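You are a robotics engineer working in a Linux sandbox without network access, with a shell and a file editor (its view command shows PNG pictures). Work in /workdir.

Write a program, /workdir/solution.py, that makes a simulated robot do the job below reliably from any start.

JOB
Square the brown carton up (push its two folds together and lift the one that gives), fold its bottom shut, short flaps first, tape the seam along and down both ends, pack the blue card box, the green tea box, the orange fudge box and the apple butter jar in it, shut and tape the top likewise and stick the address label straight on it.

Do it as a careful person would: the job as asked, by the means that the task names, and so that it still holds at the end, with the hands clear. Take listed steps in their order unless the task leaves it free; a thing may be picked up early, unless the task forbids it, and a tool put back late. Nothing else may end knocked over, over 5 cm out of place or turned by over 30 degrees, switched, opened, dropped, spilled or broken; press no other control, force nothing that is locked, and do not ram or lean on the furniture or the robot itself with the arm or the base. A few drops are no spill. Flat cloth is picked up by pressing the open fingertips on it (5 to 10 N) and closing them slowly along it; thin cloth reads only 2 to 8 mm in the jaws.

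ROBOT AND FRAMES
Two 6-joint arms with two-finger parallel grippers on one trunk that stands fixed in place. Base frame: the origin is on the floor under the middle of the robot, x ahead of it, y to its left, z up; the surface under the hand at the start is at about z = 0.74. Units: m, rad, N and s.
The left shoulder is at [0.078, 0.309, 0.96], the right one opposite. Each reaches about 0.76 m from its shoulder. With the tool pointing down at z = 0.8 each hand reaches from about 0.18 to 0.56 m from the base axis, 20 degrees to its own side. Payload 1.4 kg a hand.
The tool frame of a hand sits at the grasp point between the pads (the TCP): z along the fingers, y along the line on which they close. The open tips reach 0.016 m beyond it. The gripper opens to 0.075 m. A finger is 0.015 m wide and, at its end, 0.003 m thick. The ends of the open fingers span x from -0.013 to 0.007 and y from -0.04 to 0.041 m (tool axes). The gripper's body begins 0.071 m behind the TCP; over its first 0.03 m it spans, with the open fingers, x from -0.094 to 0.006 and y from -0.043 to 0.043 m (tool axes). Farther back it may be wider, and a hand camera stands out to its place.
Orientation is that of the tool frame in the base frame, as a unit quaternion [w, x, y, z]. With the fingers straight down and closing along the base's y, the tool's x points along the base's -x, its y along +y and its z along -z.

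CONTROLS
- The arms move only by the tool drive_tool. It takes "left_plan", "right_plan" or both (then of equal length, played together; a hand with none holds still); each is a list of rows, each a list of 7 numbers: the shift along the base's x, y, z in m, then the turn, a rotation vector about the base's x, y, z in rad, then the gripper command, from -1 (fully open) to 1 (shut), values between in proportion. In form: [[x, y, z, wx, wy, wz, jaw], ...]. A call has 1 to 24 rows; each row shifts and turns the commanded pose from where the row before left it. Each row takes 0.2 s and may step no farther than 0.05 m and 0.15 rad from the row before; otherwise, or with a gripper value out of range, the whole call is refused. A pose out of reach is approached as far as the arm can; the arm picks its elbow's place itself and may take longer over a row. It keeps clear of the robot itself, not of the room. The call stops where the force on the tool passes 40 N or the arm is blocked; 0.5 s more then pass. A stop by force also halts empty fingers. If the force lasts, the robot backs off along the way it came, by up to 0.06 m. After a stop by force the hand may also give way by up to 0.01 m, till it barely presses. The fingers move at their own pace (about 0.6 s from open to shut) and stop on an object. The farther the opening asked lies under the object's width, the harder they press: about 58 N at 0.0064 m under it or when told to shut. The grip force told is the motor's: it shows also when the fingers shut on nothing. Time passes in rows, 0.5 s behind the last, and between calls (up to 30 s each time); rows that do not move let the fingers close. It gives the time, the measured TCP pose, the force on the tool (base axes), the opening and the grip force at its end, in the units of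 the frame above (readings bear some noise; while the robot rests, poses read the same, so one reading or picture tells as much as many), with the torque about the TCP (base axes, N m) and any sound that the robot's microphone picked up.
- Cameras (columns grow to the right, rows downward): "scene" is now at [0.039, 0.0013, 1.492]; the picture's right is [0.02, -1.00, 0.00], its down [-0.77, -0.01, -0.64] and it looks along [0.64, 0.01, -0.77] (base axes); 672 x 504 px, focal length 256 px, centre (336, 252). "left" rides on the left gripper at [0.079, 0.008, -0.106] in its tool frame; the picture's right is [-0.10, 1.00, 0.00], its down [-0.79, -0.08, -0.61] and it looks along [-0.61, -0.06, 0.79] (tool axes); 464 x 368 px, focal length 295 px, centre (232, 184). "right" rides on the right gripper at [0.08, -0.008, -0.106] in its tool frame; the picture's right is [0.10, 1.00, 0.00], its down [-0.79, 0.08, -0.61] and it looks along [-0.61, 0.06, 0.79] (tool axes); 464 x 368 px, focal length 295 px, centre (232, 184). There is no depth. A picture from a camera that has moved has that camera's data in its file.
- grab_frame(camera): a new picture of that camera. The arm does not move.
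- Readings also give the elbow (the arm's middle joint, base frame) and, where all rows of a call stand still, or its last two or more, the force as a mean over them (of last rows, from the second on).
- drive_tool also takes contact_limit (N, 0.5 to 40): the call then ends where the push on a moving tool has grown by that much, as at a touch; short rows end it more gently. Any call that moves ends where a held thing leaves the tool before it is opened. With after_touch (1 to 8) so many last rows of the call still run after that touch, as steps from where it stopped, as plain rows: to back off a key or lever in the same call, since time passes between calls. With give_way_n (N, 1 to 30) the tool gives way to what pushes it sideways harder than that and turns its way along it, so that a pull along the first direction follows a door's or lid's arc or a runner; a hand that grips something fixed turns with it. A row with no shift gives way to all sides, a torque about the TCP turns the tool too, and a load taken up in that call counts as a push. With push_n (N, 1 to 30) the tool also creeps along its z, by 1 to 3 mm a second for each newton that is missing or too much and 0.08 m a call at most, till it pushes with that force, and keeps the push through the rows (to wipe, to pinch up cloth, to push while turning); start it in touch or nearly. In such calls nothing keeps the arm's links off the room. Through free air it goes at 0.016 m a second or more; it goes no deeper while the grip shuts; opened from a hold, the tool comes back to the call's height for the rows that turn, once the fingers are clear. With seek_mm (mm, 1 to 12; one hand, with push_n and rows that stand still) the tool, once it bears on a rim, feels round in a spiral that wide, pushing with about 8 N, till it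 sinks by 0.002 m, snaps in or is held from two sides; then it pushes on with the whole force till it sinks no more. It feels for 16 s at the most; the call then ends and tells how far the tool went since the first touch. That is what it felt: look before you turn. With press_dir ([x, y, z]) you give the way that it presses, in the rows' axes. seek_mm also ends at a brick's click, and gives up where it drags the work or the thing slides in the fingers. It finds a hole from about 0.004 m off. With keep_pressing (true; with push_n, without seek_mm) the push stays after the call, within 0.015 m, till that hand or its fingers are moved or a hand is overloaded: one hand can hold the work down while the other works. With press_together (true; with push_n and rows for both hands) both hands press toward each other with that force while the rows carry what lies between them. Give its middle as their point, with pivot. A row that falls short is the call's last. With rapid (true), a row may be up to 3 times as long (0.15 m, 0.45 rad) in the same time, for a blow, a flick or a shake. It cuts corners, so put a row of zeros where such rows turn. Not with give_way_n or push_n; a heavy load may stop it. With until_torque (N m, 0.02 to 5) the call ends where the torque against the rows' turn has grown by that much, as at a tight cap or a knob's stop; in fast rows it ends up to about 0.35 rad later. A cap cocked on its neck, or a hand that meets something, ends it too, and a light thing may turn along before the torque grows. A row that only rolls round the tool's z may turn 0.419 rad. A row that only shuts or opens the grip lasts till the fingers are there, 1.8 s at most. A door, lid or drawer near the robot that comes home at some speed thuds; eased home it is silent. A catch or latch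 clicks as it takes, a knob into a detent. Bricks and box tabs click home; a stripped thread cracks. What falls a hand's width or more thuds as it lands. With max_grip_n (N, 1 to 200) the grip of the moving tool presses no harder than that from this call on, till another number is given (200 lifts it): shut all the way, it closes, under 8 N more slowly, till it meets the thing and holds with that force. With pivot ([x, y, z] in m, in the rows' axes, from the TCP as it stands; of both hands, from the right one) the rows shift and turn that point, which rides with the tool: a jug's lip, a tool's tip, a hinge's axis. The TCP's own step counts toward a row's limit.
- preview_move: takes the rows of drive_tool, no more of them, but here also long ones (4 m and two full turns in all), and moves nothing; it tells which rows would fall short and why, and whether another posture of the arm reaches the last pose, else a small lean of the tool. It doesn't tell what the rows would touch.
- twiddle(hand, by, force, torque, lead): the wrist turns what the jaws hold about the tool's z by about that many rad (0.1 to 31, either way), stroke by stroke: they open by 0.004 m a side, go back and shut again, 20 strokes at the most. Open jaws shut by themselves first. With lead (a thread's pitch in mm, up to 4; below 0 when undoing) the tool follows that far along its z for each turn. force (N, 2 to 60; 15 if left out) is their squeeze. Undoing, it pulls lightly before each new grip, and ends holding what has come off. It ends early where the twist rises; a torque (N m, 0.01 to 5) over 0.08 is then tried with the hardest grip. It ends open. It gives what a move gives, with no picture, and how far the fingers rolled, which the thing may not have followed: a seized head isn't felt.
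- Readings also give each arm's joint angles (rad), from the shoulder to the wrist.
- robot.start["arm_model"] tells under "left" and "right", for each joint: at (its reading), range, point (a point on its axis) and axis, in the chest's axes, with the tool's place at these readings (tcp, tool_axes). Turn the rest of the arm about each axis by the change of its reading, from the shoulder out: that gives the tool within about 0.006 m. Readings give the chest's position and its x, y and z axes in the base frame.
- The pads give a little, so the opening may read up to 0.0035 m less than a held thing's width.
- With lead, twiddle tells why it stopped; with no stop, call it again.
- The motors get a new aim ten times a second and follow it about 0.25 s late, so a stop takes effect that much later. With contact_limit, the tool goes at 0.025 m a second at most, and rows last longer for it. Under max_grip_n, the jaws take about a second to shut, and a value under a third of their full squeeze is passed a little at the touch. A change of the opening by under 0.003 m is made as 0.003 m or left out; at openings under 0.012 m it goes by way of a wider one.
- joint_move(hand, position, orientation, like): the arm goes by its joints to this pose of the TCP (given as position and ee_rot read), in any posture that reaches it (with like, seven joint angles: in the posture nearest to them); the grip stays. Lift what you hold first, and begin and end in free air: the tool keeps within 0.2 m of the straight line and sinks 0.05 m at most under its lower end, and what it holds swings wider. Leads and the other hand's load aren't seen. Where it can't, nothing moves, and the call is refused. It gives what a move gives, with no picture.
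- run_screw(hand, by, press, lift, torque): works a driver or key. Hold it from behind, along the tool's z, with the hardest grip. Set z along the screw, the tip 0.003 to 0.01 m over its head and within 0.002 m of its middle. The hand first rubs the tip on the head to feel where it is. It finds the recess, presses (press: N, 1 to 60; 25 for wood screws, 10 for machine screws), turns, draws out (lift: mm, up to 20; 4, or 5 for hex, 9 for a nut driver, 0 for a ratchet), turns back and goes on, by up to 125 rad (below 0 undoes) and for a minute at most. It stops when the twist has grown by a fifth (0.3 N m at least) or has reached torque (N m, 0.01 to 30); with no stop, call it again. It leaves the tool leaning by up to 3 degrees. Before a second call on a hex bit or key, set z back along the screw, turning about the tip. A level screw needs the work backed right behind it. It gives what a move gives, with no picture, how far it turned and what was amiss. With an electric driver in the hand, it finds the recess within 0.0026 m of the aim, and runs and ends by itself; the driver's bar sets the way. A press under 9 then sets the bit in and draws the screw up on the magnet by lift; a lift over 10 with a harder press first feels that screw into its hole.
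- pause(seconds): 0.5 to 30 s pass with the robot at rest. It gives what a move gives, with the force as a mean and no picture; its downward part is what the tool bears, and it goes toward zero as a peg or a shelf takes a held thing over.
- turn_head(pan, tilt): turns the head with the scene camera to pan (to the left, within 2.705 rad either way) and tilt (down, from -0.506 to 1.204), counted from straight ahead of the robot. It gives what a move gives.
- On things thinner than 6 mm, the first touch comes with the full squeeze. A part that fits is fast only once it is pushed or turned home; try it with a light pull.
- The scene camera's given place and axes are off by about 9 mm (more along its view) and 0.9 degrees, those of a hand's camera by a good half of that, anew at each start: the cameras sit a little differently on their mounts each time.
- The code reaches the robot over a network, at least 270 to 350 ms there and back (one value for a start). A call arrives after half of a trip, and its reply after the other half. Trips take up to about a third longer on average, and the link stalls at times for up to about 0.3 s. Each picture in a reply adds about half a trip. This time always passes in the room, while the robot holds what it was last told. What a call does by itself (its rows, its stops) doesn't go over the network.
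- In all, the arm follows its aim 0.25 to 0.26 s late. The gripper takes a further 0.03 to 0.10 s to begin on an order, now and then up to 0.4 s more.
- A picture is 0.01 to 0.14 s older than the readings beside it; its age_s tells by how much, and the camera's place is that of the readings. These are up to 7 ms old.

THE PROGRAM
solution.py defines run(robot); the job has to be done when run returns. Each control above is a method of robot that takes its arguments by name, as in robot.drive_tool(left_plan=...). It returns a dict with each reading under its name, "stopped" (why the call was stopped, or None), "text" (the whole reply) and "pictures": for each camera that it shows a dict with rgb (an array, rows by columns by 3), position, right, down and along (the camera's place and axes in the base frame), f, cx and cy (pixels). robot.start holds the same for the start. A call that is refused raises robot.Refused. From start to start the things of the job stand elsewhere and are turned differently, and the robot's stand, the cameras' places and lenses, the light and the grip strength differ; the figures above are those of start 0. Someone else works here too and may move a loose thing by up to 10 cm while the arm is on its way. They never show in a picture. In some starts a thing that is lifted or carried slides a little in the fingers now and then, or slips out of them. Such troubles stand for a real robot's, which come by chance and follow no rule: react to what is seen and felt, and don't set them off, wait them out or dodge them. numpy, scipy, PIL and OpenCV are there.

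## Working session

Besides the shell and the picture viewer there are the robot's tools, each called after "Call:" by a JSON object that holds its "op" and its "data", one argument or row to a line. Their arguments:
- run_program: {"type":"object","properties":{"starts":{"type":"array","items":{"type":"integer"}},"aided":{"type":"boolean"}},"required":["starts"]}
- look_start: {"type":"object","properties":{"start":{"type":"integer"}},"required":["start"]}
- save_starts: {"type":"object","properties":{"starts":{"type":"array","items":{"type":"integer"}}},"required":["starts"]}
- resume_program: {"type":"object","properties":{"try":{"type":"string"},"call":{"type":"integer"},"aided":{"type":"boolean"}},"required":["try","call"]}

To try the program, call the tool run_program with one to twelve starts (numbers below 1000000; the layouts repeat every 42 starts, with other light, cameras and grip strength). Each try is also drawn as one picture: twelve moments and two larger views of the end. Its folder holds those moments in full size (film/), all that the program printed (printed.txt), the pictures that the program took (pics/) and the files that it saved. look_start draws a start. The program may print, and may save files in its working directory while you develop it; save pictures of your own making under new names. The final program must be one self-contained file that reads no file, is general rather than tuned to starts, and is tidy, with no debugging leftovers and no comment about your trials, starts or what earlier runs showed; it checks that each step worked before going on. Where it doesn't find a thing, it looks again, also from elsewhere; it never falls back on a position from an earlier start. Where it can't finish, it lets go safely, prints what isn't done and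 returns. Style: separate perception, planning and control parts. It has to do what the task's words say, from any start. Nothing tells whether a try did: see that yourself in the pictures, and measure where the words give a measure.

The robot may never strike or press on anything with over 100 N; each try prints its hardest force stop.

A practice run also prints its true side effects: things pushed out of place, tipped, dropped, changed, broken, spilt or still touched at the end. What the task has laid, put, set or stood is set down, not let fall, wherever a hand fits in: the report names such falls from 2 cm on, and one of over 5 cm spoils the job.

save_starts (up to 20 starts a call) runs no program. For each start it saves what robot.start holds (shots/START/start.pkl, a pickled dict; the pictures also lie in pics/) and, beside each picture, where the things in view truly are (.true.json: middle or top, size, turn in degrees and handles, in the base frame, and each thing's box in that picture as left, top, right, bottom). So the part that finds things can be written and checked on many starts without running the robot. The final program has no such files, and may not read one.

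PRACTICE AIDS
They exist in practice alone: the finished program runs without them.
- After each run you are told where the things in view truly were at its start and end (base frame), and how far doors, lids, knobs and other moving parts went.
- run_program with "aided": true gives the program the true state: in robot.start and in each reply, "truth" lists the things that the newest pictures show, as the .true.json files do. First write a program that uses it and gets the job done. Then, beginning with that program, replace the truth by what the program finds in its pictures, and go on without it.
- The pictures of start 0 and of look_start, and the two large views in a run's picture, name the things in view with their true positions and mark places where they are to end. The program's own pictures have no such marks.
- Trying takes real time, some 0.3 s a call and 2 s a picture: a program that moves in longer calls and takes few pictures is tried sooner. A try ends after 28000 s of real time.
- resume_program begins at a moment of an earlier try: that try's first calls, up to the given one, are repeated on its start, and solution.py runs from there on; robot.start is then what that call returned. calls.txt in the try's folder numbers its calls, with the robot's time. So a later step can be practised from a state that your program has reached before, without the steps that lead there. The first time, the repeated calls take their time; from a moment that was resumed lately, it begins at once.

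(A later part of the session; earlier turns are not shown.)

```bash
cd /workdir && OMP_NUM_THREADS=1 timeout 400 python - <<'E'
from t_places import *
np.set_printoptions(precision=3,suppress=True,linewidth=200)
S=scene(6); S.leaflet=replace(S.leaflet,x=S.leaflet.x+.036); room=S.room(S.carton,S.gun,*S.goods.values())
ys=np.arange(-.13,-.28,-.02); print(ys)
tube=replace(S.carton,x=.445,y=-.25,yaw=-8,shear=90)
for x in np.arange(.39,.5,.015):
    row=[]
    for yaw in (22,28,32,36):
        for y in ys:
            c=Carton(x,y,yaw,True,90)
            try:
                st='s'; p=plan_sealing(c,S.table,room); st='t'; t=plan_tumble(replace(c,**SHUT),Carton(.48,-.12,5),Room([],[])); st='u'; plan_raising(tube,c,room); row.append('%3.0f'%(p.cost+t.cost))
            except Setback as e: e=str(e); row.append(' '+st+('L' if 'left' in e else 'R' if 'right' in e else 't'))
        row.append(' |')
    print('%.3f'%x,''.join(row))
E
cat /tmp/p2.txt
```

```text
[-0.13 -0.15 -0.17 -0.19 -0.21 -0.23 -0.25 -0.27]
0.390  st sL sL sL sL sL sR sR | sL sL sL sR sR sR sR sR | ut sR sR sR sR sR sR sR | sR sR sR sR sR sR sR sR |
0.405  st st st sL sL sL sL sR | st st sL sL tR tR sR sR | st st ut tR sR sR sR sR | ut ut ut sR sR sR sR sR |
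0.420  st st st sL sL sL sL sL | st st st sL tR sL tR sR | st st ut tR tR tR sR sR | st st ut tR tR tR sR sR |
0.435  st st st sL sL sL sL sL | st st st sL tR sL sL sL | st st st tR tR tR tR tR | st st st tR tR tR tR tR |
0.450  st st st sL sL sL sL sL | st st st sL tR sL sL sL | st st st sL tR tR tR sL | st st st tR tR tR tR sR |
0.465  st st st sL sL sL sL sL | st st st sL sL sL sL sL | st st st tR sL tR sL sL | st st st tR tR tR tR sR |
0.480  st st st sL sL sL sL sL | st st st sL sL sL sL sL | st st st tR sL sL sL sL | st st st tR tR tR sR sR |
0.495  st st st sL sL sL sL sL | st st st sL sL sL sL sR | st st st sL sR sR sR sR | sR sR sR sR sR sR sR sR |
```

```bash
cd /workdir && OMP_NUM_THREADS=1 python - <<'E'
from t_places import *
R=sorted((scene(n).feeder.y,n) for n in range(42))
for y,n in R[:14]:
    S=scene(n); print(n,'feeder',f(S.feeder),'leaf',f(S.leaflet),'table',f(S.table),'carton',f(S.carton))
import json,glob
for t in json.load(open(sorted(glob.glob('shots/6/pics/*scene*.true.json'))[0])):
    if isinstance(t,dict): print({k:v for k,v in t.items() if k in('name','size','centre','top')})
E
sleep 120; cat /tmp/p2.txt
```

```text
13 feeder 67  -7   0 leaf 64 -35  -3 table 26 -36   0 carton 41 -29  -6
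10 feeder 64  -1   0 leaf 73 -37   0 table 27 -35  -0 carton 47 -27   0
41 feeder 61   0  10 leaf 67 -34   1 table 22 -30  -1 carton 41 -25  14
6 feeder 49   1   0 leaf 60 -25 -10 table 19 -30  -0 carton 42 -27  -8
14 feeder 64   2  -8 leaf 62 -31  -7 table 22 -27  -1 carton 35 -16  20
0 feeder 74   3  -8 leaf 75 -29  -4 table 31 -25  -0 carton 49 -22  -7
32 feeder 71   4 -21 leaf 73 -30  -3 table 28 -26  -0 carton 40 -18  24
3 feeder 62   5 -30 leaf 68 -26   1 table 23 -25   1 carton 48 -19  11
18 feeder 73   5  14 leaf 75 -36  -3 table 32 -29  -1 carton 52 -29   5
12 feeder 69   6   4 leaf 67 -33 -11 table 25 -31   0 carton 48 -31 -30
40 feeder 56   7  23 leaf 61 -24   2 table 22 -25   0 carton 37 -18   3
4 feeder 65   7   6 leaf 69 -27  -1 table 26 -21  -1 carton 47 -14  12
23 feeder 55   7  32 leaf 68 -32   0 table 22 -32  -1 carton 37 -27  -1
26 feeder 72   8  26 leaf 79 -29  -2 table 32 -29   0 carton 44 -25  11
21 P L640,194 c2 46 -17   0 | 44 -13  36 | 47 -13  10 | 44 -13  34      gun 48 -64  10 clear aLbL pack BGOa 57s
22 P L640,180 c2 46 -17   0 | 44 -13  36 | 47 -13  10 | 44 -13  34      gun 60 -53  30 clear  pack BGOA 56s
23  L677,190 c5 48 -19   0 | 44 -13  36 | 45 -15   0 | 44 -17  38      gun 55 -66  20 clear gLoLbL pack BGOA 54s
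```

Call:
{"op": "look_start", "data": {
  "start": 6
}}

```text
time: 0.0
left_position: [0.2715, 0.0337, 0.9582]
left_ee_rot: [0.002, 0.001, 1.0, -0.002]
left_force: [-0.2, -0.6, 0.6]
left_wrist_torque: [0.0, 0.03, -0.02]
left_finger_gap: 0.075
left_finger_force: 0.1
left_joint angles: [0.806, 0.37, 0.0, 1.47, 1.297, 1.573, 0.806]
left_elbow: [0.1399, 0.2159, 1.206]
right_position: [0.2849, -0.2724, 0.9776]
right_ee_rot: [-0.001, 0.001, 1.0, 0.002]
right_force: [0.5, 0.0, 0.1]
right_wrist_torque: [-0.03, -0.01, 0.0]
right_finger_gap: 0.075
right_finger_force: 0.0
right_joint angles: [0.099, -0.005, 0.0, 1.841, 1.309, 1.566, 0.101]
right_elbow: [0.078, -0.298, 1.2239]
chest position: [-0.0, -0.0001, 0.96]
chest axes: [[1.0, 0.0, 0.0], [0.0, 1.0, 0.0], [0.0, 0.0, 1.0]]
head pan, tilt: [-0.168, 1.103]
pictures: runs/097_start6/pics/000_scene.png, runs/097_start6/pics/000_right.png, runs/097_start6/pics/000_left.png
```

View /workdir/runs/097_start6/pics/000_scene.png

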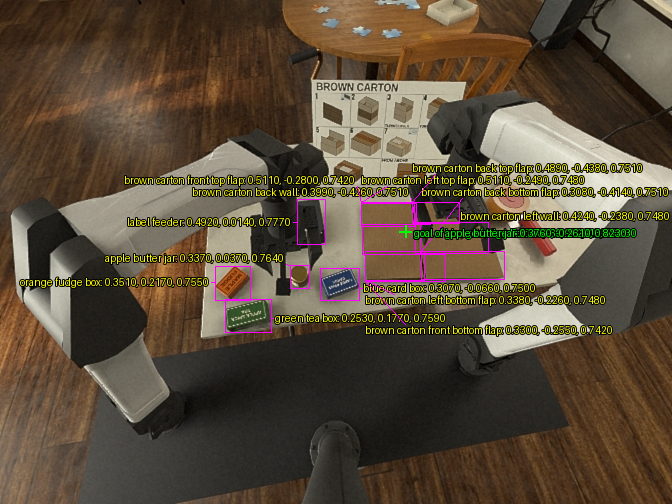

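```bash
cd /workdir; cat /tmp/p2.txt
```

```text
21 P L640,194 c2 46 -17   0 | 44 -13  36 | 47 -13  10 | 44 -13  34      gun 48 -64  10 clear aLbL pack BGOa 57s
22 P L640,180 c2 46 -17   0 | 44 -13  36 | 47 -13  10 | 44 -13  34      gun 60 -53  30 clear  pack BGOA 56s
23  L677,190 c5 48 -19   0 | 44 -13  36 | 45 -15   0 | 44 -17  38      gun 55 -66  20 clear gLoLbL pack BGOA 54s
24  L656,208 c4 45 -17  -5 | 44 -13  36 | 47 -13  10 | 44 -17  38      gun 58 -64  20 clear aL pack bGOA 56s
25 P L631,196 c3 45 -17   0 | 44 -13  36 | 47 -13  10 | 44 -13  34      gun 58 -56  30 clear  pack bGOA 55s
26  L789,183 c2 49 -19   0 | 45 -15  36 | 48 -13  10 | 45 -17  34      gun 60 -64  20 clear gLaR pack (g)(a)BGOA 35s
27 P L622,207 c3 45 -17   0 | 44 -13  36 | 47 -13  10 | 44 -13  34      gun 53 -58  30 clear oL pack B(o)(a)GOA 55s
28  L671,207 c3 45 -17   0 | 44 -13  36 | 47 -13  10 | 44 -13  34      gun 60 -53  30 clear aL pack bGOA 53s
29 P L608,211 c3 44 -15  -5 | 44 -13  36 | 47 -13  10 | 44 -15  38      gun 50 -53  40 clear aL pack bGOA 54s
30  L644,219 c2 46 -17   0 | 44 -13  36 | 47 -13  10 | 44 -13  34      gun 60 -53  30 clear oL pack bGOA 54s
31 P L601,217 c5 43 -17   0 | 44 -13  36 | 47 -13  10 | 44 -13  34      gun 53 -58  30 clear  pack bGOA 51s
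32  L733,194 c3 45 -13  -5 | 44 -13  36 | 47 -13  10 | 44 -13  34      gun 65 -53  30 clear aRbL pack BGOA 43s
33  L642,230 c2 46 -17   0 | 44 -13  36 | 47 -13  10 | 44 -13  34      gun 58 -61  20 clear aLoL pack bGOA 54s
34  L695,188 c5 45 -17  -5 | 44 -13  36 | 47 -13  10 | 44 -13  34      gun 55 -58  20 clear  pack bGOA 54s
```

Call:
{"op": "run_program", "data": {
  "starts": [45,49,50,55,58,59,60,61,62,63,64,65],
  "aided": true
}}

```text
start 45: the program ran to its end; ended at 292 s after 64 calls; force stops 0; side effects: none; picture: runs/098_start45/film.png
truly, at the start (base frame, m): blue card box middle [0.364, -0.001, 0.75], turned 37.0 degrees; brown carton inside top [0.431, -0.203, 0.823], turned -79.0 degrees; green tea box middle [0.314, 0.116, 0.759], turned -23.0 degrees; orange fudge box middle [0.463, 0.196, 0.755], turned 121.0 degrees; apple butter jar middle [0.355, 0.218, 0.764], turned -108.0 degrees; address label middle [0.601, 0.063, 0.815], turned -120.0 degrees; brown carton left bottom flap middle [0.383, -0.182, 0.748], turned to 0.0 degrees (shut 90.0, open 0.0); brown carton front bottom flap middle [0.385, -0.212, 0.742], turned to 0.0 degrees (shut 90.0, open 0.0); brown carton left wall middle [0.469, -0.164, 0.748], turned to 2.0 degrees (shut 90.0, open 0.0); brown carton left top flap middle [0.555, -0.147, 0.748], turned to 0.0 degrees (shut 90.0, open 0.0); brown carton back bottom flap middle [0.417, -0.369, 0.751], turned to 0.0 degrees (shut 90.0, open 0.0); brown carton front top flap middle [0.564, -0.176, 0.742], turned to 0.0 degrees (shut 90.0, open 0.0); brown carton back wall middle [0.507, -0.351, 0.751], turned to 178.0 degrees (shut 90.0, open 0.0); brown carton back top flap middle [0.596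, -0.333, 0.751], turned to 0.0 degrees (shut 90.0, open 0.0); label feeder middle [0.624, 0.05, 0.777], turned -120.0 degrees
truly, at the end (base frame, m): blue card box middle [0.364, -0.001, 0.75], turned 37.0 degrees; brown carton inside top [0.431, -0.203, 0.823], turned -79.0 degrees; green tea box middle [0.314, 0.116, 0.759], turned -23.0 degrees; orange fudge box middle [0.463, 0.196, 0.755], turned 121.0 degrees; apple butter jar middle [0.355, 0.218, 0.764], turned -108.0 degrees; address label middle [0.601, 0.063, 0.815], turned -120.0 degrees
truly, parts that move: brown carton left bottom flap turns from 90 (shut) to 0 (open) degrees: 0 at the start, 0 to 0 on the way, 0 at the end; brown carton front bottom flap turns from 90 (shut) to 0 (open) degrees: 0 at the start, 0 to 0 on the way, 0 at the end; brown carton left wall turns from 90 (shut) to 0 (open) degrees: 2 at the start, 2 to 2 on the way, 2 at the end; brown carton left top flap turns from 90 (shut) to 0 (open) degrees: 0 at the start, 0 to 0 on the way, 0 at the end; brown carton back bottom flap turns from 90 (shut) to 0 (open) degrees: 0 at the start, 0 to 0 on the way, 0 at the end; brown carton front top flap turns from 90 (shut) to 0 (open) degrees: 0 at the start, 0 to 0 on the way, 0 at the end; brown carton back wall turns from 90 (shut) to 0 (open) degrees: 178 at the start, 178 to 178 on the way, 178 at the end; brown carton back top flap turns from 90 (shut) to 0 (open) degrees: 0 at the start, 0 to 0 on the way, 0 at the end
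@56 Trying to make room: the right hand has no reach for the move.
@58 Trying to make room: the right hand has no reach for the move.
@60 Trying to make room: the right hand has no reach for the move.
@62 Trying to make room: the right hand has no reach for the move.
@64 Not done: make room; square the carton; stand it bottom up; fold the bottom shut; tape the bottom; lay it on its side; stand it upright; pack the blue card box; pack the green tea box; pack the orange fudge box; pack the apple butter jar; fold the top shut; tape the top; stick the label on; put the tape gun back.

start 49: the program ran to its end; ended at 666 s after 321 calls; force stops 0; side effects: none; picture: runs/098_start49/film.png
truly, at the start (base frame, m): brown carton middle [0.326, -0.112, 0.742], turned -71.0 degrees; blue card box middle [0.367, 0.098, 0.75], turned 35.0 degrees; brown carton inside top [0.284, -0.126, 0.823], turned -71.0 degrees; green tea box middle [0.297, 0.271, 0.759], turned -112.0 degrees; orange fudge box middle [0.534, 0.233, 0.755], turned -102.0 degrees; apple butter jar middle [0.48, 0.069, 0.764], turned 149.0 degrees; address label middle [0.618, 0.142, 0.815], turned -89.0 degrees; brown carton left wall middle [0.316, -0.083, 0.748], turned to 2.0 degrees (shut 90.0, open 0.0); brown carton left bottom flap middle [0.234, -0.112, 0.748], turned to 0.0 degrees (shut 90.0, open 0.0); brown carton left top flap middle [0.399, -0.055, 0.748], turned to 0.0 degrees (shut 90.0, open 0.0); brown carton front bottom flap middle [0.24, -0.142, 0.742], turned to 0.0 degrees (shut 90.0, open 0.0); brown carton front top flap middle [0.412, -0.082, 0.742], turned to 0.0 degrees (shut 90.0, open 0.0); brown carton back wall middle [0.378, -0.263, 0.751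], turned to 178.0 degrees (shut 90.0, open 0.0); brown carton back bottom flap middle [0.292, -0.293, 0.751], turned to 0.0 degrees (shut 90.0, open 0.0); brown carton back top flap middle [0.465, -0.233, 0.751], turned to 0.0 degrees (shut 90.0, open 0.0); label feeder middle [0.644, 0.143, 0.777], turned -89.0 degrees
truly, at the end (base frame, m): brown carton middle [0.417, -0.144, 0.871], turned -26.0 degrees; blue card box middle [0.367, 0.098, 0.75], turned 35.0 degrees; brown carton inside top [0.454, -0.071, 0.916], turned -26.0 degrees; green tea box middle [0.297, 0.271, 0.759], turned -112.0 degrees; orange fudge box middle [0.534, 0.233, 0.755], turned -102.0 degrees; apple butter jar middle [0.511, 0.102, 0.764], turned 149.0 degrees; address label middle [0.618, 0.142, 0.815], turned -89.0 degrees
truly, parts that move: brown carton left wall turns from 90 (shut) to 0 (open) degrees: 2 at the start, 2 to 135 on the way, 88.3 at the end; brown carton left bottom flap turns from 90 (shut) to 0 (open) degrees: 0 at the start, 0 to 116 on the way, 77.7 at the end; brown carton left top flap turns from 90 (shut) to 0 (open) degrees: 0 at the start, 0 to 0.3 on the way, 0.2 at the end; brown carton front bottom flap turns from 90 (shut) to 0 (open) degrees: 0 at the start, -0.3 to 17.2 on the way, 4 at the end; brown carton front top flap turns from 90 (shut) to 0 (open) degrees: 0 at the start, -1.2 to 1.9 on the way, -0.2 at the end; brown carton back wall turns from 90 (shut) to 0 (open) degrees: 178 at the start, 45 to 178 on the way, 91.7 at the end; brown carton back bottom flap turns from 90 (shut) to 0 (open) degrees: 0 at the start, -2.4 to 3.6 on the way, -0.8 at the end; brown carton back top flap turns from 90 (shut) to 0 (open) degrees: 0 at the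 start, -1 to 7.3 on the way, 1.7 at the end
@305 Trying to fold the bottom shut: the right hand met something.
@313 Trying to fold the bottom shut: the right hand has no reach for the move.
@316 Trying to fold the bottom shut: the right hand has no reach for the move.
@319 Trying to fold the bottom shut: the right hand has no reach for the move.
@321 Not done: fold the bottom shut; tape the bottom; lay it on its side; stand it upright; pack the blue card box; pack the green tea box; pack the orange fudge box; pack the apple butter jar; fold the top shut; tape the top; stick the label on; put the tape gun back.

start 50: the program ran to its end; ended at 792 s after 364 calls; force stops 0; side effects: none; picture: runs/098_start50/film.png
truly, at the start (base frame, m): blue card box middle [0.356, 0.027, 0.75], turned -87.0 degrees; brown carton inside top [0.335, -0.193, 0.823], turned -96.0 degrees; green tea box middle [0.272, 0.02, 0.759], turned 81.0 degrees; orange fudge box middle [0.424, 0.211, 0.755], turned 86.0 degrees; apple butter jar middle [0.453, 0.021, 0.764], turned -160.0 degrees; address label middle [0.564, 0.093, 0.815], turned -69.0 degrees; brown carton left bottom flap middle [0.295, -0.159, 0.748], turned to 0.0 degrees (shut 90.0, open 0.0); brown carton front bottom flap middle [0.288, -0.188, 0.742], turned to 0.0 degrees (shut 90.0, open 0.0); brown carton left wall middle [0.382, -0.168, 0.748], turned to 2.0 degrees (shut 90.0, open 0.0); brown carton back bottom flap middle [0.271, -0.347, 0.751], turned to 0.0 degrees (shut 90.0, open 0.0); brown carton back wall middle [0.361, -0.357, 0.751], turned to 178.0 degrees (shut 90.0, open 0.0); brown carton left top flap middle [0.469, -0.178, 0.748], turned to 0.0 degrees (shut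 90.0, open 0.0); brown carton front top flap middle [0.47, -0.208, 0.742], turned to 0.0 degrees (shut 90.0, open 0.0); brown carton back top flap middle [0.452, -0.367, 0.751], turned to 0.0 degrees (shut 90.0, open 0.0); leaflet middle [0.696, -0.228, 0.873], turned -84.0 degrees
truly, at the end (base frame, m): brown carton middle [0.436, -0.157, 0.871], turned -31.0 degrees; blue card box middle [0.358, 0.119, 0.75], turned -41.0 degrees; brown carton inside top [0.478, -0.087, 0.916], turned -31.0 degrees; green tea box middle [0.269, 0.239, 0.759], turned 82.0 degrees; orange fudge box middle [0.424, 0.211, 0.755], turned 86.0 degrees; apple butter jar middle [0.514, 0.222, 0.764], turned -159.0 degrees; address label middle [0.564, 0.093, 0.815], turned -69.0 degrees; red tape gun middle [0.395, -0.659, 0.769], turned 18.0 degrees
truly, parts that move: brown carton left bottom flap turns from 90 (shut) to 0 (open) degrees: 0 at the start, 0 to 115 on the way, 75.9 at the end; brown carton front bottom flap turns from 90 (shut) to 0 (open) degrees: 0 at the start, -1.2 to 21.8 on the way, 7.5 at the end; brown carton left wall turns from 90 (shut) to 0 (open) degrees: 2 at the start, 2 to 135 on the way, 89.2 at the end; brown carton back bottom flap turns from 90 (shut) to 0 (open) degrees: 0 at the start, -2.9 to 3.1 on the way, -0.8 at the end; brown carton back wall turns from 90 (shut) to 0 (open) degrees: 178 at the start, 45 to 178 on the way, 90.8 at the end; brown carton left top flap turns from 90 (shut) to 0 (open) degrees: 0 at the start, 0 to 0 on the way, -0 at the end; brown carton front top flap turns from 90 (shut) to 0 (open) degrees: 0 at the start, -2.9 to 1.4 on the way, 0 at the end; brown carton back top flap turns from 90 (shut) to 0 (open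) degrees: 0 at the start, 0 to 11 on the way, 1.3 at the end
@348 Trying to fold the bottom shut: the right hand met something.
@356 Trying to fold the bottom shut: the right hand has no reach for the move.
@359 Trying to fold the bottom shut: the right hand has no reach for the move.
@362 Trying to fold the bottom shut: the right hand has no reach for the move.
@364 Not done: fold the bottom shut; tape the bottom; lay it on its side; stand it upright; pack the blue card box; pack the green tea box; pack the orange fudge box; pack the apple butter jar; fold the top shut; tape the top; stick the label on; put the tape gun back.

start 55: the program ran to its end; ended at 699 s after 271 calls; force stops 0; side effects: none; picture: runs/098_start55/film.png
truly, at the start (base frame, m): blue card box middle [0.379, -0.1, 0.75], turned -16.0 degrees; brown carton inside top [0.369, -0.288, 0.823], turned -96.0 degrees; green tea box middle [0.358, 0.045, 0.759], turned 34.0 degrees; orange fudge box middle [0.542, 0.024, 0.755], turned 145.0 degrees; apple butter jar middle [0.484, -0.092, 0.764], turned 29.0 degrees; address label middle [0.641, -0.066, 0.815], turned -90.0 degrees; brown carton left bottom flap middle [0.329, -0.254, 0.748], turned to 0.0 degrees (shut 90.0, open 0.0); brown carton front bottom flap middle [0.322, -0.283, 0.742], turned to 0.0 degrees (shut 90.0, open 0.0); brown carton back bottom flap middle [0.305, -0.442, 0.751], turned to 0.0 degrees (shut 90.0, open 0.0); brown carton left wall middle [0.416, -0.263, 0.748], turned to 2.0 degrees (shut 90.0, open 0.0); brown carton back wall middle [0.395, -0.452, 0.751], turned to 178.0 degrees (shut 90.0, open 0.0); brown carton left top flap middle [0.503, -0.273, 0.748], turned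 to 0.0 degrees (shut 90.0, open 0.0); brown carton front top flap middle [0.504, -0.303, 0.742], turned to 0.0 degrees (shut 90.0, open 0.0); brown carton back top flap middle [0.486, -0.462, 0.751], turned to 0.0 degrees (shut 90.0, open 0.0)
truly, at the end (base frame, m): brown carton middle [0.441, -0.258, 0.742], turned -96.0 degrees; blue card box middle [0.55, 0.16, 0.75], turned -16.0 degrees; brown carton inside top [0.397, -0.253, 0.823], turned -96.0 degrees; green tea box middle [0.332, 0.104, 0.759], turned 34.0 degrees; orange fudge box middle [0.551, 0.04, 0.755], turned 147.0 degrees; apple butter jar middle [0.452, 0.101, 0.764], turned 29.0 degrees; address label middle [0.641, -0.066, 0.815], turned -90.0 degrees; brown carton back bottom flap middle [0.334, -0.408, 0.751], turned to 0.0 degrees (shut 90.0, open 0.0)
truly, parts that move: brown carton left bottom flap turns from 90 (shut) to 0 (open) degrees: 0 at the start, 0 to 0.4 on the way, 0.3 at the end; brown carton front bottom flap turns from 90 (shut) to 0 (open) degrees: 0 at the start, 0 to 0 on the way, -0 at the end; brown carton back bottom flap turns from 90 (shut) to 0 (open) degrees: 0 at the start, 0 to 0 on the way, 0 at the end; brown carton left wall turns from 90 (shut) to 0 (open) degrees: 2 at the start, 2 to 2 on the way, 2 at the end; brown carton back wall turns from 90 (shut) to 0 (open) degrees: 178 at the start, 178 to 178 on the way, 178 at the end; brown carton left top flap turns from 90 (shut) to 0 (open) degrees: 0 at the start, 0 to 0 on the way, 0 at the end; brown carton front top flap turns from 90 (shut) to 0 (open) degrees: 0 at the start, 0 to 0 on the way, 0 at the end; brown carton back top flap turns from 90 (shut) to 0 (open) degrees: 0 at the start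, 0 to 0 on the way, 0 at the end
@171 Trying to make room: the tape gun is out of reach.
@203 Trying to make room: the tape gun is out of reach.
@235 Trying to make room: the tape gun is out of reach.
@267 Trying to make room: the tape gun is out of reach.
@271 Not done: make room; square the carton; stand it bottom up; fold the bottom shut; tape the bottom; lay it on its side; stand it upright; pack the blue card box; pack the green tea box; pack the orange fudge box; pack the apple butter jar; fold the top shut; tape the top; stick the label on; put the tape gun back.

start 58: the program ran to its end; ended at 1030 s after 539 calls; force stops 0; side effects: none; picture: runs/098_start58/film.png
truly, at the start (base frame, m): blue card box middle [0.354, 0.065, 0.75], turned -21.0 degrees; brown carton inside top [0.47, -0.116, 0.823], turned -119.0 degrees; green tea box middle [0.43, 0.232, 0.759], turned 7.0 degrees; orange fudge box middle [0.622, 0.243, 0.755], turned -82.0 degrees; apple butter jar middle [0.466, 0.085, 0.764], turned -114.0 degrees; address label middle [0.647, 0.089, 0.815], turned -88.0 degrees; brown carton back bottom flap middle [0.351, -0.233, 0.751], turned to 0.0 degrees (shut 90.0, open 0.0); brown carton front bottom flap middle [0.429, -0.094, 0.742], turned to 0.0 degrees (shut 90.0, open 0.0); brown carton back wall middle [0.431, -0.278, 0.751], turned to 178.0 degrees (shut 90.0, open 0.0); brown carton left bottom flap middle [0.447, -0.069, 0.748], turned to 0.0 degrees (shut 90.0, open 0.0); brown carton left wall middle [0.524, -0.112, 0.748], turned to 2.0 degrees (shut 90.0, open 0.0); brown carton back top flap middle [0.511, -0.322, 0.751], turned to 0.0 degrees (shut 90.0, open 0.0); brown carton front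 top flap middle [0.589, -0.183, 0.742], turned to 0.0 degrees (shut 90.0, open 0.0); brown carton left top flap middle [0.6, -0.155, 0.748], turned to 0.0 degrees (shut 90.0, open 0.0); label feeder middle [0.673, 0.09, 0.777], turned -88.0 degrees
truly, at the end (base frame, m): brown carton middle [0.424, -0.218, 0.871], turned -38.0 degrees; blue card box middle [0.354, 0.065, 0.75], turned -21.0 degrees; brown carton inside top [0.474, -0.154, 0.916], turned -38.0 degrees; green tea box middle [0.43, 0.232, 0.759], turned 7.0 degrees; orange fudge box middle [0.622, 0.243, 0.755], turned -82.0 degrees; apple butter jar middle [0.466, 0.085, 0.764], turned -114.0 degrees; address label middle [0.647, 0.089, 0.815], turned -88.0 degrees
truly, parts that move: brown carton back bottom flap turns from 90 (shut) to 0 (open) degrees: 0 at the start, -3.9 to 90.3 on the way, 90.3 at the end; brown carton front bottom flap turns from 90 (shut) to 0 (open) degrees: 0 at the start, -3.8 to 90.4 on the way, 90.3 at the end; brown carton back wall turns from 90 (shut) to 0 (open) degrees: 178 at the start, 45 to 178 on the way, 87.7 at the end; brown carton left bottom flap turns from 90 (shut) to 0 (open) degrees: 0 at the start, 0 to 114.6 on the way, 90 at the end; brown carton left wall turns from 90 (shut) to 0 (open) degrees: 2 at the start, 2 to 135 on the way, 92.3 at the end; brown carton back top flap turns from 90 (shut) to 0 (open) degrees: 0 at the start, -0.2 to 11.9 on the way, 1.8 at the end; brown carton front top flap turns from 90 (shut) to 0 (open) degrees: 0 at the start, -3.8 to 11.7 on the way, -1.1 at the end; brown carton left top flap turns from 90 (shut) to 0 (open) degrees: 0 at the start, 0 to 0 on the way, -0 at the end
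@286 Trying to fold the bottom shut: the left hand met something.
@421 Trying to tape the bottom: the tape has not stuck all the way.
@434 Trying to tape the bottom: the far flap is not down.
@516 Trying to tape the bottom: stopped in row 5 (right hand): the held thing left the tool; the commanded pose is now the measured one.
@534 Trying to tape the bottom: the far flap is not down.
@539 Not done: tape the bottom; lay it on its side; stand it upright; pack the blue card box; pack the green tea box; pack the orange fudge box; pack the apple butter jar; fold the top shut; tape the top; stick the label on; put the tape gun back.

start 59: the program ran to its end; ended at 916 s after 433 calls; force stops 0; side effects: none; picture: runs/098_start59/film.png
truly, at the start (base frame, m): brown carton middle [0.307, -0.047, 0.742], turned -78.0 degrees; blue card box middle [0.371, 0.151, 0.75], turned -139.0 degrees; brown carton inside top [0.264, -0.057, 0.823], turned -78.0 degrees; green tea box middle [0.259, 0.285, 0.759], turned 43.0 degrees; orange fudge box middle [0.418, 0.27, 0.755], turned 51.0 degrees; apple butter jar middle [0.521, 0.251, 0.764], turned 12.0 degrees; address label middle [0.485, 0.134, 0.815], turned -100.0 degrees; brown carton left bottom flap middle [0.216, -0.036, 0.748], turned to 0.0 degrees (shut 90.0, open 0.0); brown carton left wall middle [0.301, -0.018, 0.748], turned to 2.0 degrees (shut 90.0, open 0.0); brown carton front bottom flap middle [0.218, -0.066, 0.742], turned to 0.0 degrees (shut 90.0, open 0.0); label feeder middle [0.51, 0.129, 0.777], turned -100.0 degrees; brown carton left top flap middle [0.387, 0.0, 0.748], turned to 0.0 degrees (shut 90.0, open 0.0); brown carton back bottom flap middle [0.251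, -0.223, 0.751], turned to 0.0 degrees (shut 90.0, open 0.0); brown carton back wall middle [0.34, -0.204, 0.751], turned to 178.0 degrees (shut 90.0, open 0.0); brown carton front top flap middle [0.397, -0.029, 0.742], turned to 0.0 degrees (shut 90.0, open 0.0); brown carton back top flap middle [0.43, -0.185, 0.751], turned to 0.0 degrees (shut 90.0, open 0.0)
truly, at the end (base frame, m): brown carton middle [0.407, -0.19, 0.871], turned -42.0 degrees; blue card box middle [0.371, 0.151, 0.75], turned -139.0 degrees; brown carton inside top [0.461, -0.129, 0.916], turned -42.0 degrees; green tea box middle [0.259, 0.285, 0.759], turned 43.0 degrees; orange fudge box middle [0.418, 0.27, 0.755], turned 51.0 degrees; apple butter jar middle [0.521, 0.251, 0.764], turned 12.0 degrees; address label middle [0.485, 0.134, 0.815], turned -100.0 degrees
truly, parts that move: brown carton left bottom flap turns from 90 (shut) to 0 (open) degrees: 0 at the start, 0 to 114.2 on the way, 89.9 at the end; brown carton left wall turns from 90 (shut) to 0 (open) degrees: 2 at the start, 2 to 135 on the way, 92.2 at the end; brown carton front bottom flap turns from 90 (shut) to 0 (open) degrees: 0 at the start, -2.2 to 90.3 on the way, 90.2 at the end; brown carton left top flap turns from 90 (shut) to 0 (open) degrees: 0 at the start, 0 to 0 on the way, -0 at the end; brown carton back bottom flap turns from 90 (shut) to 0 (open) degrees: 0 at the start, -2.1 to 90.3 on the way, 90.2 at the end; brown carton back wall turns from 90 (shut) to 0 (open) degrees: 178 at the start, 45 to 178 on the way, 87.8 at the end; brown carton front top flap turns from 90 (shut) to 0 (open) degrees: 0 at the start, 0 to 5.5 on the way, 1.5 at the end; brown carton back top flap turns from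 90 (shut) to 0 (open) degrees: 0 at the start, -0.1 to 5.6 on the way, 1.5 at the end
@37 ["right hand out of reach, approached as far as the arm can: row 24 (row 24: the arm would meet the robot's body; short by 0.002 m and 0.07 rad)"]
@37 Trying to find the things: an arm fell short.
@40 ["right hand out of reach, approached as far as the arm can: row 1 (row 1: the arm would meet the robot's body; short by 0.014 m and 0.0 rad)"]
@40 Getting the right hand clear: an arm fell short.
@422 Trying to lay it on its side: there is no room to move the thing.
@425 Trying to lay it on its side: there is no room to move the thing.
@428 Trying to lay it on its side: there is no room to move the thing.
@431 Trying to lay it on its side: there is no room to move the thing.
@433 Not done: lay it on its side; stand it upright; pack the blue card box; pack the green tea box; pack the orange fudge box; pack the apple butter jar; fold the top shut; tape the top; stick the label on; put the tape gun back.

start 60: the program ran to its end; ended at 295 s after 62 calls; force stops 0; side effects: none; picture: runs/098_start60/film.png
truly, at the start (base frame, m): blue card box middle [0.403, -0.101, 0.75], turned -143.0 degrees; brown carton inside top [0.479, -0.297, 0.823], turned -85.0 degrees; green tea box middle [0.541, 0.015, 0.759], turned -171.0 degrees; orange fudge box middle [0.422, 0.094, 0.755], turned 84.0 degrees; apple butter jar middle [0.614, -0.107, 0.764], turned 155.0 degrees; address label middle [0.708, 0.046, 0.815], turned -76.0 degrees; brown carton left bottom flap middle [0.433, -0.27, 0.748], turned to 0.0 degrees (shut 90.0, open 0.0); brown carton front bottom flap middle [0.432, -0.301, 0.742], turned to 0.0 degrees (shut 90.0, open 0.0);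 brown carton back bottom flap middle [0.446, -0.46, 0.751], turned to 0.0 degrees (shut 90.0, open 0.0); brown carton left wall middle [0.52, -0.263, 0.748], turned to 2.0 degrees (shut 90.0, open 0.0); brown carton right bottom flap middle [0.452, -0.49, 0.745], turned to -0.0 degrees (shut 90.0, open 0.0); brown carton back wall middle [0.537, -0.452, 0.751], turned to 178.0 degrees (shut 90.0, open 0.0); brown carton left top flap middle [0.607, -0.255, 0.748], turned to 0.0 degrees (shut 90.0, open 0.0); brown carton front top flap middle [0.614, -0.285, 0.742], turned to 0.0 degrees (shut 90.0, open 0.0); brown carton back top flap middle [0.628, -0.444, 0.751], turned to 0.0 degrees (shut 90.0, open 0.0)
truly, at the end (base frame, m): blue card box middle [0.403, -0.101, 0.75], turned -143.0 degrees; brown carton inside top [0.479, -0.297, 0.823], turned -85.0 degrees; green tea box middle [0.541, 0.015, 0.759], turned -171.0 degrees; orange fudge box middle [0.422, 0.094, 0.755], turned 84.0 degrees; apple butter jar middle [0.614, -0.107, 0.764], turned 155.0 degrees; address label middle [0.708, 0.046, 0.815], turned -76.0 degrees
truly, parts that move: brown carton left bottom flap turns from 90 (shut) to 0 (open) degrees: 0 at the start, 0 to 0 on the way, 0 at the end; brown carton front bottom flap turns from 90 (shut) to 0 (open) degrees: 0 at the start, 0 to 0 on the way, 0 at the end; brown carton back bottom flap turns from 90 (shut) to 0 (open) degrees: 0 at the start, 0 to 0 on the way, 0 at the end; brown carton left wall turns from 90 (shut) to 0 (open) degrees: 2 at the start, 2 to 2 on the way, 2 at the end; brown carton right bottom flap turns from 90 (shut) to 0 (open) degrees: -0 at the start, -0 to -0 on the way, -0 at the end; brown carton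 back wall turns from 90 (shut) to 0 (open) degrees: 178 at the start, 178 to 178 on the way, 178 at the end; brown carton left top flap turns from 90 (shut) to 0 (open) degrees: 0 at the start, 0 to 0 on the way, 0 at the end; brown carton front top flap turns from 90 (shut) to 0 (open) degrees: 0 at the start, 0 to 0 on the way, 0 at the end
@54 Trying to make room: the right hand has no reach for the move.
@56 Trying to make room: the right hand has no reach for the move.
@58 Trying to make room: the right hand has no reach for the move.
@60 Trying to make room: the right hand has no reach for the move.
@62 Not done: make room; square the carton; stand it bottom up; fold the bottom shut; tape the bottom; lay it on its side; stand it upright; pack the blue card box; pack the green tea box; pack the orange fudge box; pack the apple butter jar; fold the top shut; tape the top; stick the label on; put the tape gun back.

start 61: the program ran to its end; ended at 640 s after 286 calls; force stops 0; side effects: none; picture: runs/098_start61/film.png
truly, at the start (base frame, m): blue card box middle [0.434, 0.144, 0.75], turned -100.0 degrees; brown carton inside top [0.404, -0.172, 0.823], turned -87.0 degrees; green tea box middle [0.302, 0.18, 0.759], turned 10.0 degrees; orange fudge box middle [0.436, 0.259, 0.755], turned 123.0 degrees; apple butter jar middle [0.615, 0.021, 0.764], turned 136.0 degrees; address label middle [0.565, 0.14, 0.815], turned -90.0 degrees; brown carton left bottom flap middle [0.36, -0.144, 0.748], turned to 0.0 degrees (shut 90.0, open 0.0); brown carton front bottom flap middle [0.358, -0.174, 0.742], turned to 0.0 degrees (shut 90.0, open 0.0); brown carton left wall middle [0.447, -0.14, 0.748], turned to 2.0 degrees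 (shut 90.0, open 0.0); brown carton back bottom flap middle [0.364, -0.334, 0.751], turned to 0.0 degrees (shut 90.0, open 0.0); brown carton back wall middle [0.456, -0.33, 0.751], turned to 178.0 degrees (shut 90.0, open 0.0); brown carton left top flap middle [0.535, -0.136, 0.748], turned to 0.0 degrees (shut 90.0, open 0.0); brown carton front top flap middle [0.54, -0.166, 0.742], turned to 0.0 degrees (shut 90.0, open 0.0); brown carton back top flap middle [0.547, -0.326, 0.751], turned to 0.0 degrees (shut 90.0, open 0.0)
truly, at the end (base frame, m): brown carton middle [0.45, -0.17, 0.871], turned -26.0 degrees; blue card box middle [0.434, 0.144, 0.75], turned -100.0 degrees; brown carton inside top [0.486, -0.096, 0.916], turned -26.0 degrees; green tea box middle [0.302, 0.18, 0.759], turned 10.0 degrees; orange fudge box middle [0.436, 0.259, 0.755], turned 123.0 degrees; apple butter jar middle [0.633, 0.279, 0.764], turned 136.0 degrees; address label middle [0.565, 0.14, 0.815], turned -90.0 degrees
truly, parts that move: brown carton left bottom flap turns from 90 (shut) to 0 (open) degrees: 0 at the start, 0 to 115.7 on the way, 74.4 at the end; brown carton front bottom flap turns from 90 (shut) to 0 (open) degrees: 0 at the start, -2.8 to 19 on the way, 6 at the end; brown carton left wall turns from 90 (shut) to 0 (open) degrees: 2 at the start, 2 to 135 on the way, 89 at the end; brown carton back bottom flap turns from 90 (shut) to 0 (open) degrees: 0 at the start, -3.1 to 3.4 on the way, -0.5 at the end; brown carton back wall turns from 90 (shut) to 0 (open) degrees: 178 at the start, 45 to 178 on the way, 91 at the end; brown carton left top flap turns from 90 (shut) to 0 (open) degrees: 0 at the start, 0 to 0.1 on the way, 0.1 at the end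; brown carton front top flap turns from 90 (shut) to 0 (open) degrees: 0 at the start, -0.9 to 1.5 on the way, 0.3 at the end; brown carton back top flap turns from 90 (shut) to 0 (open) degrees: 0 at the start, 0 to 12.9 on the way, 3.2 at the end
@270 Trying to fold the bottom shut: the right hand met something.
@278 Trying to fold the bottom shut: the right hand has no reach for the move.
@281 Trying to fold the bottom shut: the right hand has no reach for the move.
@284 Trying to fold the bottom shut: the right hand has no reach for the move.
@286 Not done: fold the bottom shut; tape the bottom; lay it on its side; stand it upright; pack the blue card box; pack the green tea box; pack the orange fudge box; pack the apple butter jar; fold the top shut; tape the top; stick the label on; put the tape gun back.

start 62: the program ran to its end; ended at 1564 s after 775 calls; force stops 0; side effects: none; picture: runs/098_start62/film.png
truly, at the start (base frame, m): blue card box middle [0.457, 0.044, 0.75], turned 180.0 degrees; brown carton inside top [0.416, -0.154, 0.823], turned -107.0 degrees; green tea box middle [0.34, 0.185, 0.759], turned -122.0 degrees; orange fudge box middle [0.449, 0.159, 0.755], turned -75.0 degrees; apple butter jar middle [0.645, -0.033, 0.764], turned 118.0 degrees; address label middle [0.622, 0.126, 0.815], turned -53.0 degrees; brown carton front bottom flap middle [0.371, -0.14, 0.742], turned to 0.0 degrees (shut 90.0, open 0.0); brown carton back bottom flap middle [0.325, -0.293, 0.751], turned to 0.0 degrees (shut 90.0, open 0.0); brown carton left bottom flap middle [0.383, -0.112, 0.748], turned to 0.0 degrees (shut 90.0, open 0.0); brown carton back wall middle [0.413, -0.32, 0.751], turned to 178.0 degrees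 (shut 90.0, open 0.0); brown carton left wall middle [0.467, -0.137, 0.748], turned to 2.0 degrees (shut 90.0, open 0.0); brown carton left top flap middle [0.551, -0.162, 0.748], turned to 0.0 degrees (shut 90.0, open 0.0); brown carton front top flap middle [0.546, -0.192, 0.742], turned to 0.0 degrees (shut 90.0, open 0.0); brown carton back top flap middle [0.5, -0.346, 0.751], turned to 0.0 degrees (shut 90.0, open 0.0)
truly, at the end (base frame, m): apple butter jar middle [0.475, -0.308, 0.791], turned -92.0 degrees; address label middle [0.622, 0.126, 0.815], turned -53.0 degrees; brown carton back top flap middle [0.409, -0.362, 0.868], turned to 52.9 degrees (shut 90.0, open 0.0); brown carton back wall middle [0.382, -0.379, 0.792], turned to 87.9 degrees (shut 90.0, open 0.0)
truly, parts that move: brown carton front bottom flap turns from 90 (shut) to 0 (open) degrees: 0 at the start, -0.8 to 90.4 on the way, 90 at the end; brown carton back bottom flap turns from 90 (shut) to 0 (open) degrees: 0 at the start, -2 to 90.3 on the way, 90 at the end; brown carton left bottom flap turns from 90 (shut) to 0 (open) degrees: 0 at the start, 0 to 114.4 on the way, 89.7 at the end; brown carton back wall turns from 90 (shut) to 0 (open) degrees: 178 at the start, 45 to 178 on the way, 87.9 at the end; brown carton left wall turns from 90 (shut) to 0 (open) degrees: 2 at the start, 2 to 135 on the way, 92.1 at the end; brown carton left top flap turns from 90 (shut) to 0 (open) degrees: 0 at the start, -2.1 to 106.1 on the way, 88.8 at the end; brown carton front top flap turns from 90 (shut) to 0 (open) degrees: 0 at the start, -2 to 90.3 on the way, 49.8 at the end; brown carton back top flap turns from 90 (shut) to 0 (open) degrees: 0 at the start, -1.7 to 90.7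 on the way, 52.9 at the end
@558 Trying to pack the orange fudge box: moved.
@756 ["right hand out of reach, approached as far as the arm can: row 1 (row 1: the arm would meet the robot's body; short by 0.004 m and 0.017 rad)"]
@756 Trying to fold the top shut: an arm fell short.
@760 ["right hand out of reach, approached as far as the arm can: row 1 (row 1: the arm would meet the robot's body; short by 0.014 m and 0.0 rad)"]
@760 Getting the right hand clear: an arm fell short.
@766 Trying to fold the top shut: the right hand has no reach for the move.
@768 ['right hand out of reach, approached as far as the arm can: row 4 (row 4: joint 4 at its end (1 is at the shoulder); short by 0.017 m and 0.07 rad)']
@768 Getting the right hand clear: an arm fell short.
@768 Getting the right hand clear: the move is out of reach.
@770 Trying to fold the top shut: the right hand has no reach for the move.
@773 Trying to fold the top shut: the right hand has no reach for the move.
@775 Not done: fold the top shut; tape the top; stick the label on; put the tape gun back.

start 63: the program ran to its end; ended at 705 s after 338 calls; force stops 0; side effects: none; picture: runs/098_start63/film.png
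truly, at the start (base frame, m): brown carton middle [0.404, -0.132, 0.742], turned -107.0 degrees; blue card box middle [0.222, -0.047, 0.75], turned -12.0 degrees; brown carton inside top [0.361, -0.119, 0.823], turned -107.0 degrees; green tea box middle [0.381, 0.194, 0.759], turned 10.0 degrees; orange fudge box middle [0.394, 0.31, 0.755], turned -46.0 degrees; apple butter jar middle [0.42, 0.087, 0.764], turned -20.0 degrees; address label middle [0.528, 0.133, 0.815], turned -86.0 degrees; brown carton left bottom flap middle [0.329, -0.078, 0.748], turned to 0.0 degrees (shut 90.0, open 0.0); brown carton front bottom flap middle [0.316, -0.105, 0.742], turned to 0.0 degrees (shut 90.0, open 0.0); brown carton left wall middle [0.412, -0.103, 0.748], turned to 2.0 degrees (shut 90.0, open 0.0); brown carton back bottom flap middle [0.27, -0.258, 0.751], turned to 0.0 degrees (shut 90.0, open 0.0); brown carton back wall middle [0.358, -0.285, 0.751], turned to 178.0 degrees (shut 90.0, open 0.0); brown carton left top flap middle [0.496, -0.128, 0.748], turned to 0.0 degrees (shut 90.0, open 0.0); brown carton front top flap middle [0.491, -0.158, 0.742], turned to 0.0 degrees (shut 90.0, open 0.0); label feeder middle [0.554, 0.135, 0.777], turned -86.0 degrees; brown carton back top flap middle [0.445, -0.311, 0.751], turned to 0.0 degrees (shut 90.0, open 0.0)
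truly, at the end (base frame, m): brown carton middle [-0.018, 0.706, 0.131], turned 179.0 degrees; blue card box middle [0.196, -0.035, 0.75], turned -15.0 degrees; green tea box middle [0.381, 0.194, 0.759], turned 10.0 degrees; orange fudge box middle [0.394, 0.31, 0.755], turned -46.0 degrees; apple butter jar middle [0.313, 0.082, 0.764], turned -21.0 degrees; address label middle [0.528, 0.133, 0.815], turned -86.0 degrees; red tape gun middle [0.352, -0.606, 0.769], turned 10.0 degrees
truly, parts that move: brown carton left bottom flap turns from 90 (shut) to 0 (open) degrees: 0 at the start, 0 to 115 on the way, 68.3 at the end; brown carton front bottom flap turns from 90 (shut) to 0 (open) degrees: 0 at the start, -2.4 to 21.7 on the way, 4.5 at the end; brown carton left wall turns from 90 (shut) to 0 (open) degrees: 2 at the start, 2 to 135 on the way, 89.1 at the end; brown carton back bottom flap turns from 90 (shut) to 0 (open) degrees: 0 at the start, -2.8 to 4.2 on the way, -2.8 at the end; brown carton back wall turns from 90 (shut) to 0 (open) degrees: 178 at the start, 45 to 178 on the way, 90.9 at the end; brown carton left top flap turns from 90 (shut) to 0 (open) degrees: 0 at the start, 0 to 1.1 on the way, 1.1 at the end; brown carton front top flap turns from 90 (shut) to 0 (open) degrees: 0 at the start, -2.9 to 2.7 on the way, -1.3 at the end; brown carton back top flap turns from 90 (shut) to 0 (open) degrees: 0 at the start, 0 to 13.4 on the way, 8.2 at the end
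@304 Trying to fold the bottom shut: the right hand met something.
@317 Trying to fold the bottom shut: not seen.
@327 Trying to fold the bottom shut: not seen.
@336 Trying to fold the bottom shut: not seen.
@338 Not done: fold the bottom shut; tape the bottom; lay it on its side; stand it upright; pack the blue card box; pack the green tea box; pack the orange fudge box; pack the apple butter jar; fold the top shut; tape the top; stick the label on; put the tape gun back.

start 64: the program ran to its end; ended at 650 s after 306 calls; force stops 0; side effects: none; picture: runs/098_start64/film.png
truly, at the start (base frame, m): brown carton middle [0.325, -0.038, 0.742], turned -91.0 degrees; blue card box middle [0.547, 0.069, 0.75], turned -60.0 degrees; brown carton inside top [0.28, -0.037, 0.823], turned -91.0 degrees; green tea box middle [0.284, 0.255, 0.759], turned 98.0 degrees; orange fudge box middle [0.359, 0.276, 0.755], turned -93.0 degrees; apple butter jar middle [0.379, 0.178, 0.764], turned 180.0 degrees; address label middle [0.495, 0.231, 0.815], turned -62.0 degrees; brown carton left bottom flap middle [0.238, -0.006, 0.748], turned to 0.0 degrees (shut 90.0, open 0.0); brown carton front bottom flap middle [0.234, -0.037, 0.742], turned to 0.0 degrees (shut 90.0, open 0.0); brown carton left wall middle [0.325, -0.008, 0.748], turned to 2.0 degrees (shut 90.0, open 0.0); brown carton back bottom flap middle [0.231, -0.196, 0.751], turned to 0.0 degrees (shut 90.0, open 0.0); brown carton back wall middle [0.322, -0.198, 0.751], turned to 178.0 degrees (shut 90.0, open 0.0); brown carton left top flap middle [0.413, -0.009, 0.748], turned to 0.0 degrees (shut 90.0, open 0.0); brown carton front top flap middle [0.416, -0.039, 0.742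], turned to 0.0 degrees (shut 90.0, open 0.0); label feeder middle [0.518, 0.243, 0.777], turned -62.0 degrees; brown carton back top flap middle [0.414, -0.199, 0.751], turned to 0.0 degrees (shut 90.0, open 0.0)
truly, at the end (base frame, m): brown carton middle [0.419, -0.14, 0.871], turned -27.0 degrees; blue card box middle [0.552, 0.101, 0.75], turned -60.0 degrees; brown carton inside top [0.456, -0.067, 0.916], turned -27.0 degrees; green tea box middle [0.284, 0.255, 0.759], turned 98.0 degrees; orange fudge box middle [0.359, 0.276, 0.755], turned -93.0 degrees; apple butter jar middle [0.379, 0.178, 0.764], turned 180.0 degrees; address label middle [0.495, 0.231, 0.815], turned -62.0 degrees; red tape gun middle [0.399, -0.583, 0.769], turned 20.0 degrees
truly, parts that move: brown carton left bottom flap turns from 90 (shut) to 0 (open) degrees: 0 at the start, 0 to 114 on the way, 72.7 at the end; brown carton front bottom flap turns from 90 (shut) to 0 (open) degrees: 0 at the start, -0.1 to 15.7 on the way, 2.6 at the end; brown carton left wall turns from 90 (shut) to 0 (open) degrees: 2 at the start, 2 to 135 on the way, 88.2 at the end; brown carton back bottom flap turns from 90 (shut) to 0 (open) degrees: 0 at the start, -2 to 4.6 on the way, 0.3 at the end; brown carton back wall turns from 90 (shut) to 0 (open) degrees: 178 at the start, 45 to 178 on the way, 91.8 at the end; brown carton left top flap turns from 90 (shut) to 0 (open) degrees: 0 at the start, 0 to 0 on the way, -0 at the end; brown carton front top flap turns from 90 (shut) to 0 (open) degrees: 0 at the start, -1.1 to 2 on the way, 0 at the end; brown carton back top flap turns from 90 (shut) to 0 (open) degrees: 0 at the start, -1.1 to 8.6 on the way, 1.1 at the end
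@290 Trying to fold the bottom shut: the right hand met something.
@298 Trying to fold the bottom shut: the right hand has no reach for the move.
@301 Trying to fold the bottom shut: the right hand has no reach for the move.
@304 Trying to fold the bottom shut: the right hand has no reach for the move.
@306 Not done: fold the bottom shut; tape the bottom; lay it on its side; stand it upright; pack the blue card box; pack the green tea box; pack the orange fudge box; pack the apple butter jar; fold the top shut; tape the top; stick the label on; put the tape gun back.

start 65: the program ran to its end; ended at 2198 s after 1082 calls; force stops 0; side effects: none; picture: runs/098_start65/film.png
truly, at the start (base frame, m): blue card box middle [0.364, -0.064, 0.75], turned -167.0 degrees; brown carton inside top [0.321, -0.268, 0.823], turned -91.0 degrees; green tea box middle [0.389, 0.038, 0.759], turned 4.0 degrees; orange fudge box middle [0.564, -0.061, 0.755], turned 156.0 degrees; apple butter jar middle [0.358, 0.206, 0.764], turned 31.0 degrees; address label middle [0.523, 0.061, 0.815], turned -58.0 degrees; brown carton left bottom flap middle [0.278, -0.238, 0.748], turned to 0.0 degrees (shut 90.0, open 0.0); brown carton front bottom flap middle [0.274, -0.268, 0.742], turned to 0.0 degrees (shut 90.0, open 0.0); brown carton left wall middle [0.366, -0.239, 0.748], turned to 2.0 degrees (shut 90.0, open 0.0); brown carton back bottom flap middle [0.272, -0.428, 0.751], turned to 0.0 degrees (shut 90.0, open 0.0); brown carton left top flap middle [0.453, -0.24, 0.748], turned to 0.0 degrees (shut 90.0, open 0.0); brown carton back wall middle [0.364, -0.429, 0.751], turned to 178.0 degrees (shut 90.0, open 0.0); brown carton front top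 flap middle [0.457, -0.27, 0.742], turned to 0.0 degrees (shut 90.0, open 0.0); brown carton back top flap middle [0.455, -0.43, 0.751], turned to 0.0 degrees (shut 90.0, open 0.0); label feeder middle [0.545, 0.075, 0.777], turned -58.0 degrees
truly, at the end (base frame, m): apple butter jar middle [0.477, -0.115, 0.791], turned -178.0 degrees; address label middle [0.419, -0.16, 0.845], turned -141.0 degrees
truly, parts that move: brown carton left bottom flap turns from 90 (shut) to 0 (open) degrees: 0 at the start, 0 to 113.4 on the way, 89.7 at the end; brown carton front bottom flap turns from 90 (shut) to 0 (open) degrees: 0 at the start, -3.7 to 90.3 on the way, 90 at the end; brown carton left wall turns from 90 (shut) to 0 (open) degrees: 2 at the start, 2 to 135 on the way, 91.2 at the end; brown carton back bottom flap turns from 90 (shut) to 0 (open) degrees: 0 at the start, -2.1 to 90.3 on the way, 90 at the end; brown carton left top flap turns from 90 (shut) to 0 (open) degrees: 0 at the start, -2.5 to 106.7 on the way, 89.9 at the end; brown carton back wall turns from 90 (shut) to 0 (open) degrees: 178 at the start, 45 to 178 on the way, 88.8 at the end; brown carton front top flap turns from 90 (shut) to 0 (open) degrees: 0 at the start, -2.6 to 90.3 on the way, 90.2 at the end; brown carton back top flap turns from 90 (shut) to 0 (open) degrees: 0 at the start, -1.6 to 90.9 on the way, 90.2 at the end
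@62 Trying to make room: stopped in row 4 (left hand): the held thing left the tool; the commanded pose is now the measured one.
@79 Trying to make room: the left hand met something.
@104 Trying to make room: moved.
@453 Trying to tape the bottom: the tape has not stuck all the way.
@545 Trying to tape the bottom: the tape has not stuck all the way.
@744 Trying to pack the orange fudge box: moved.
@1082 The carton is packed, taped and labelled.
```

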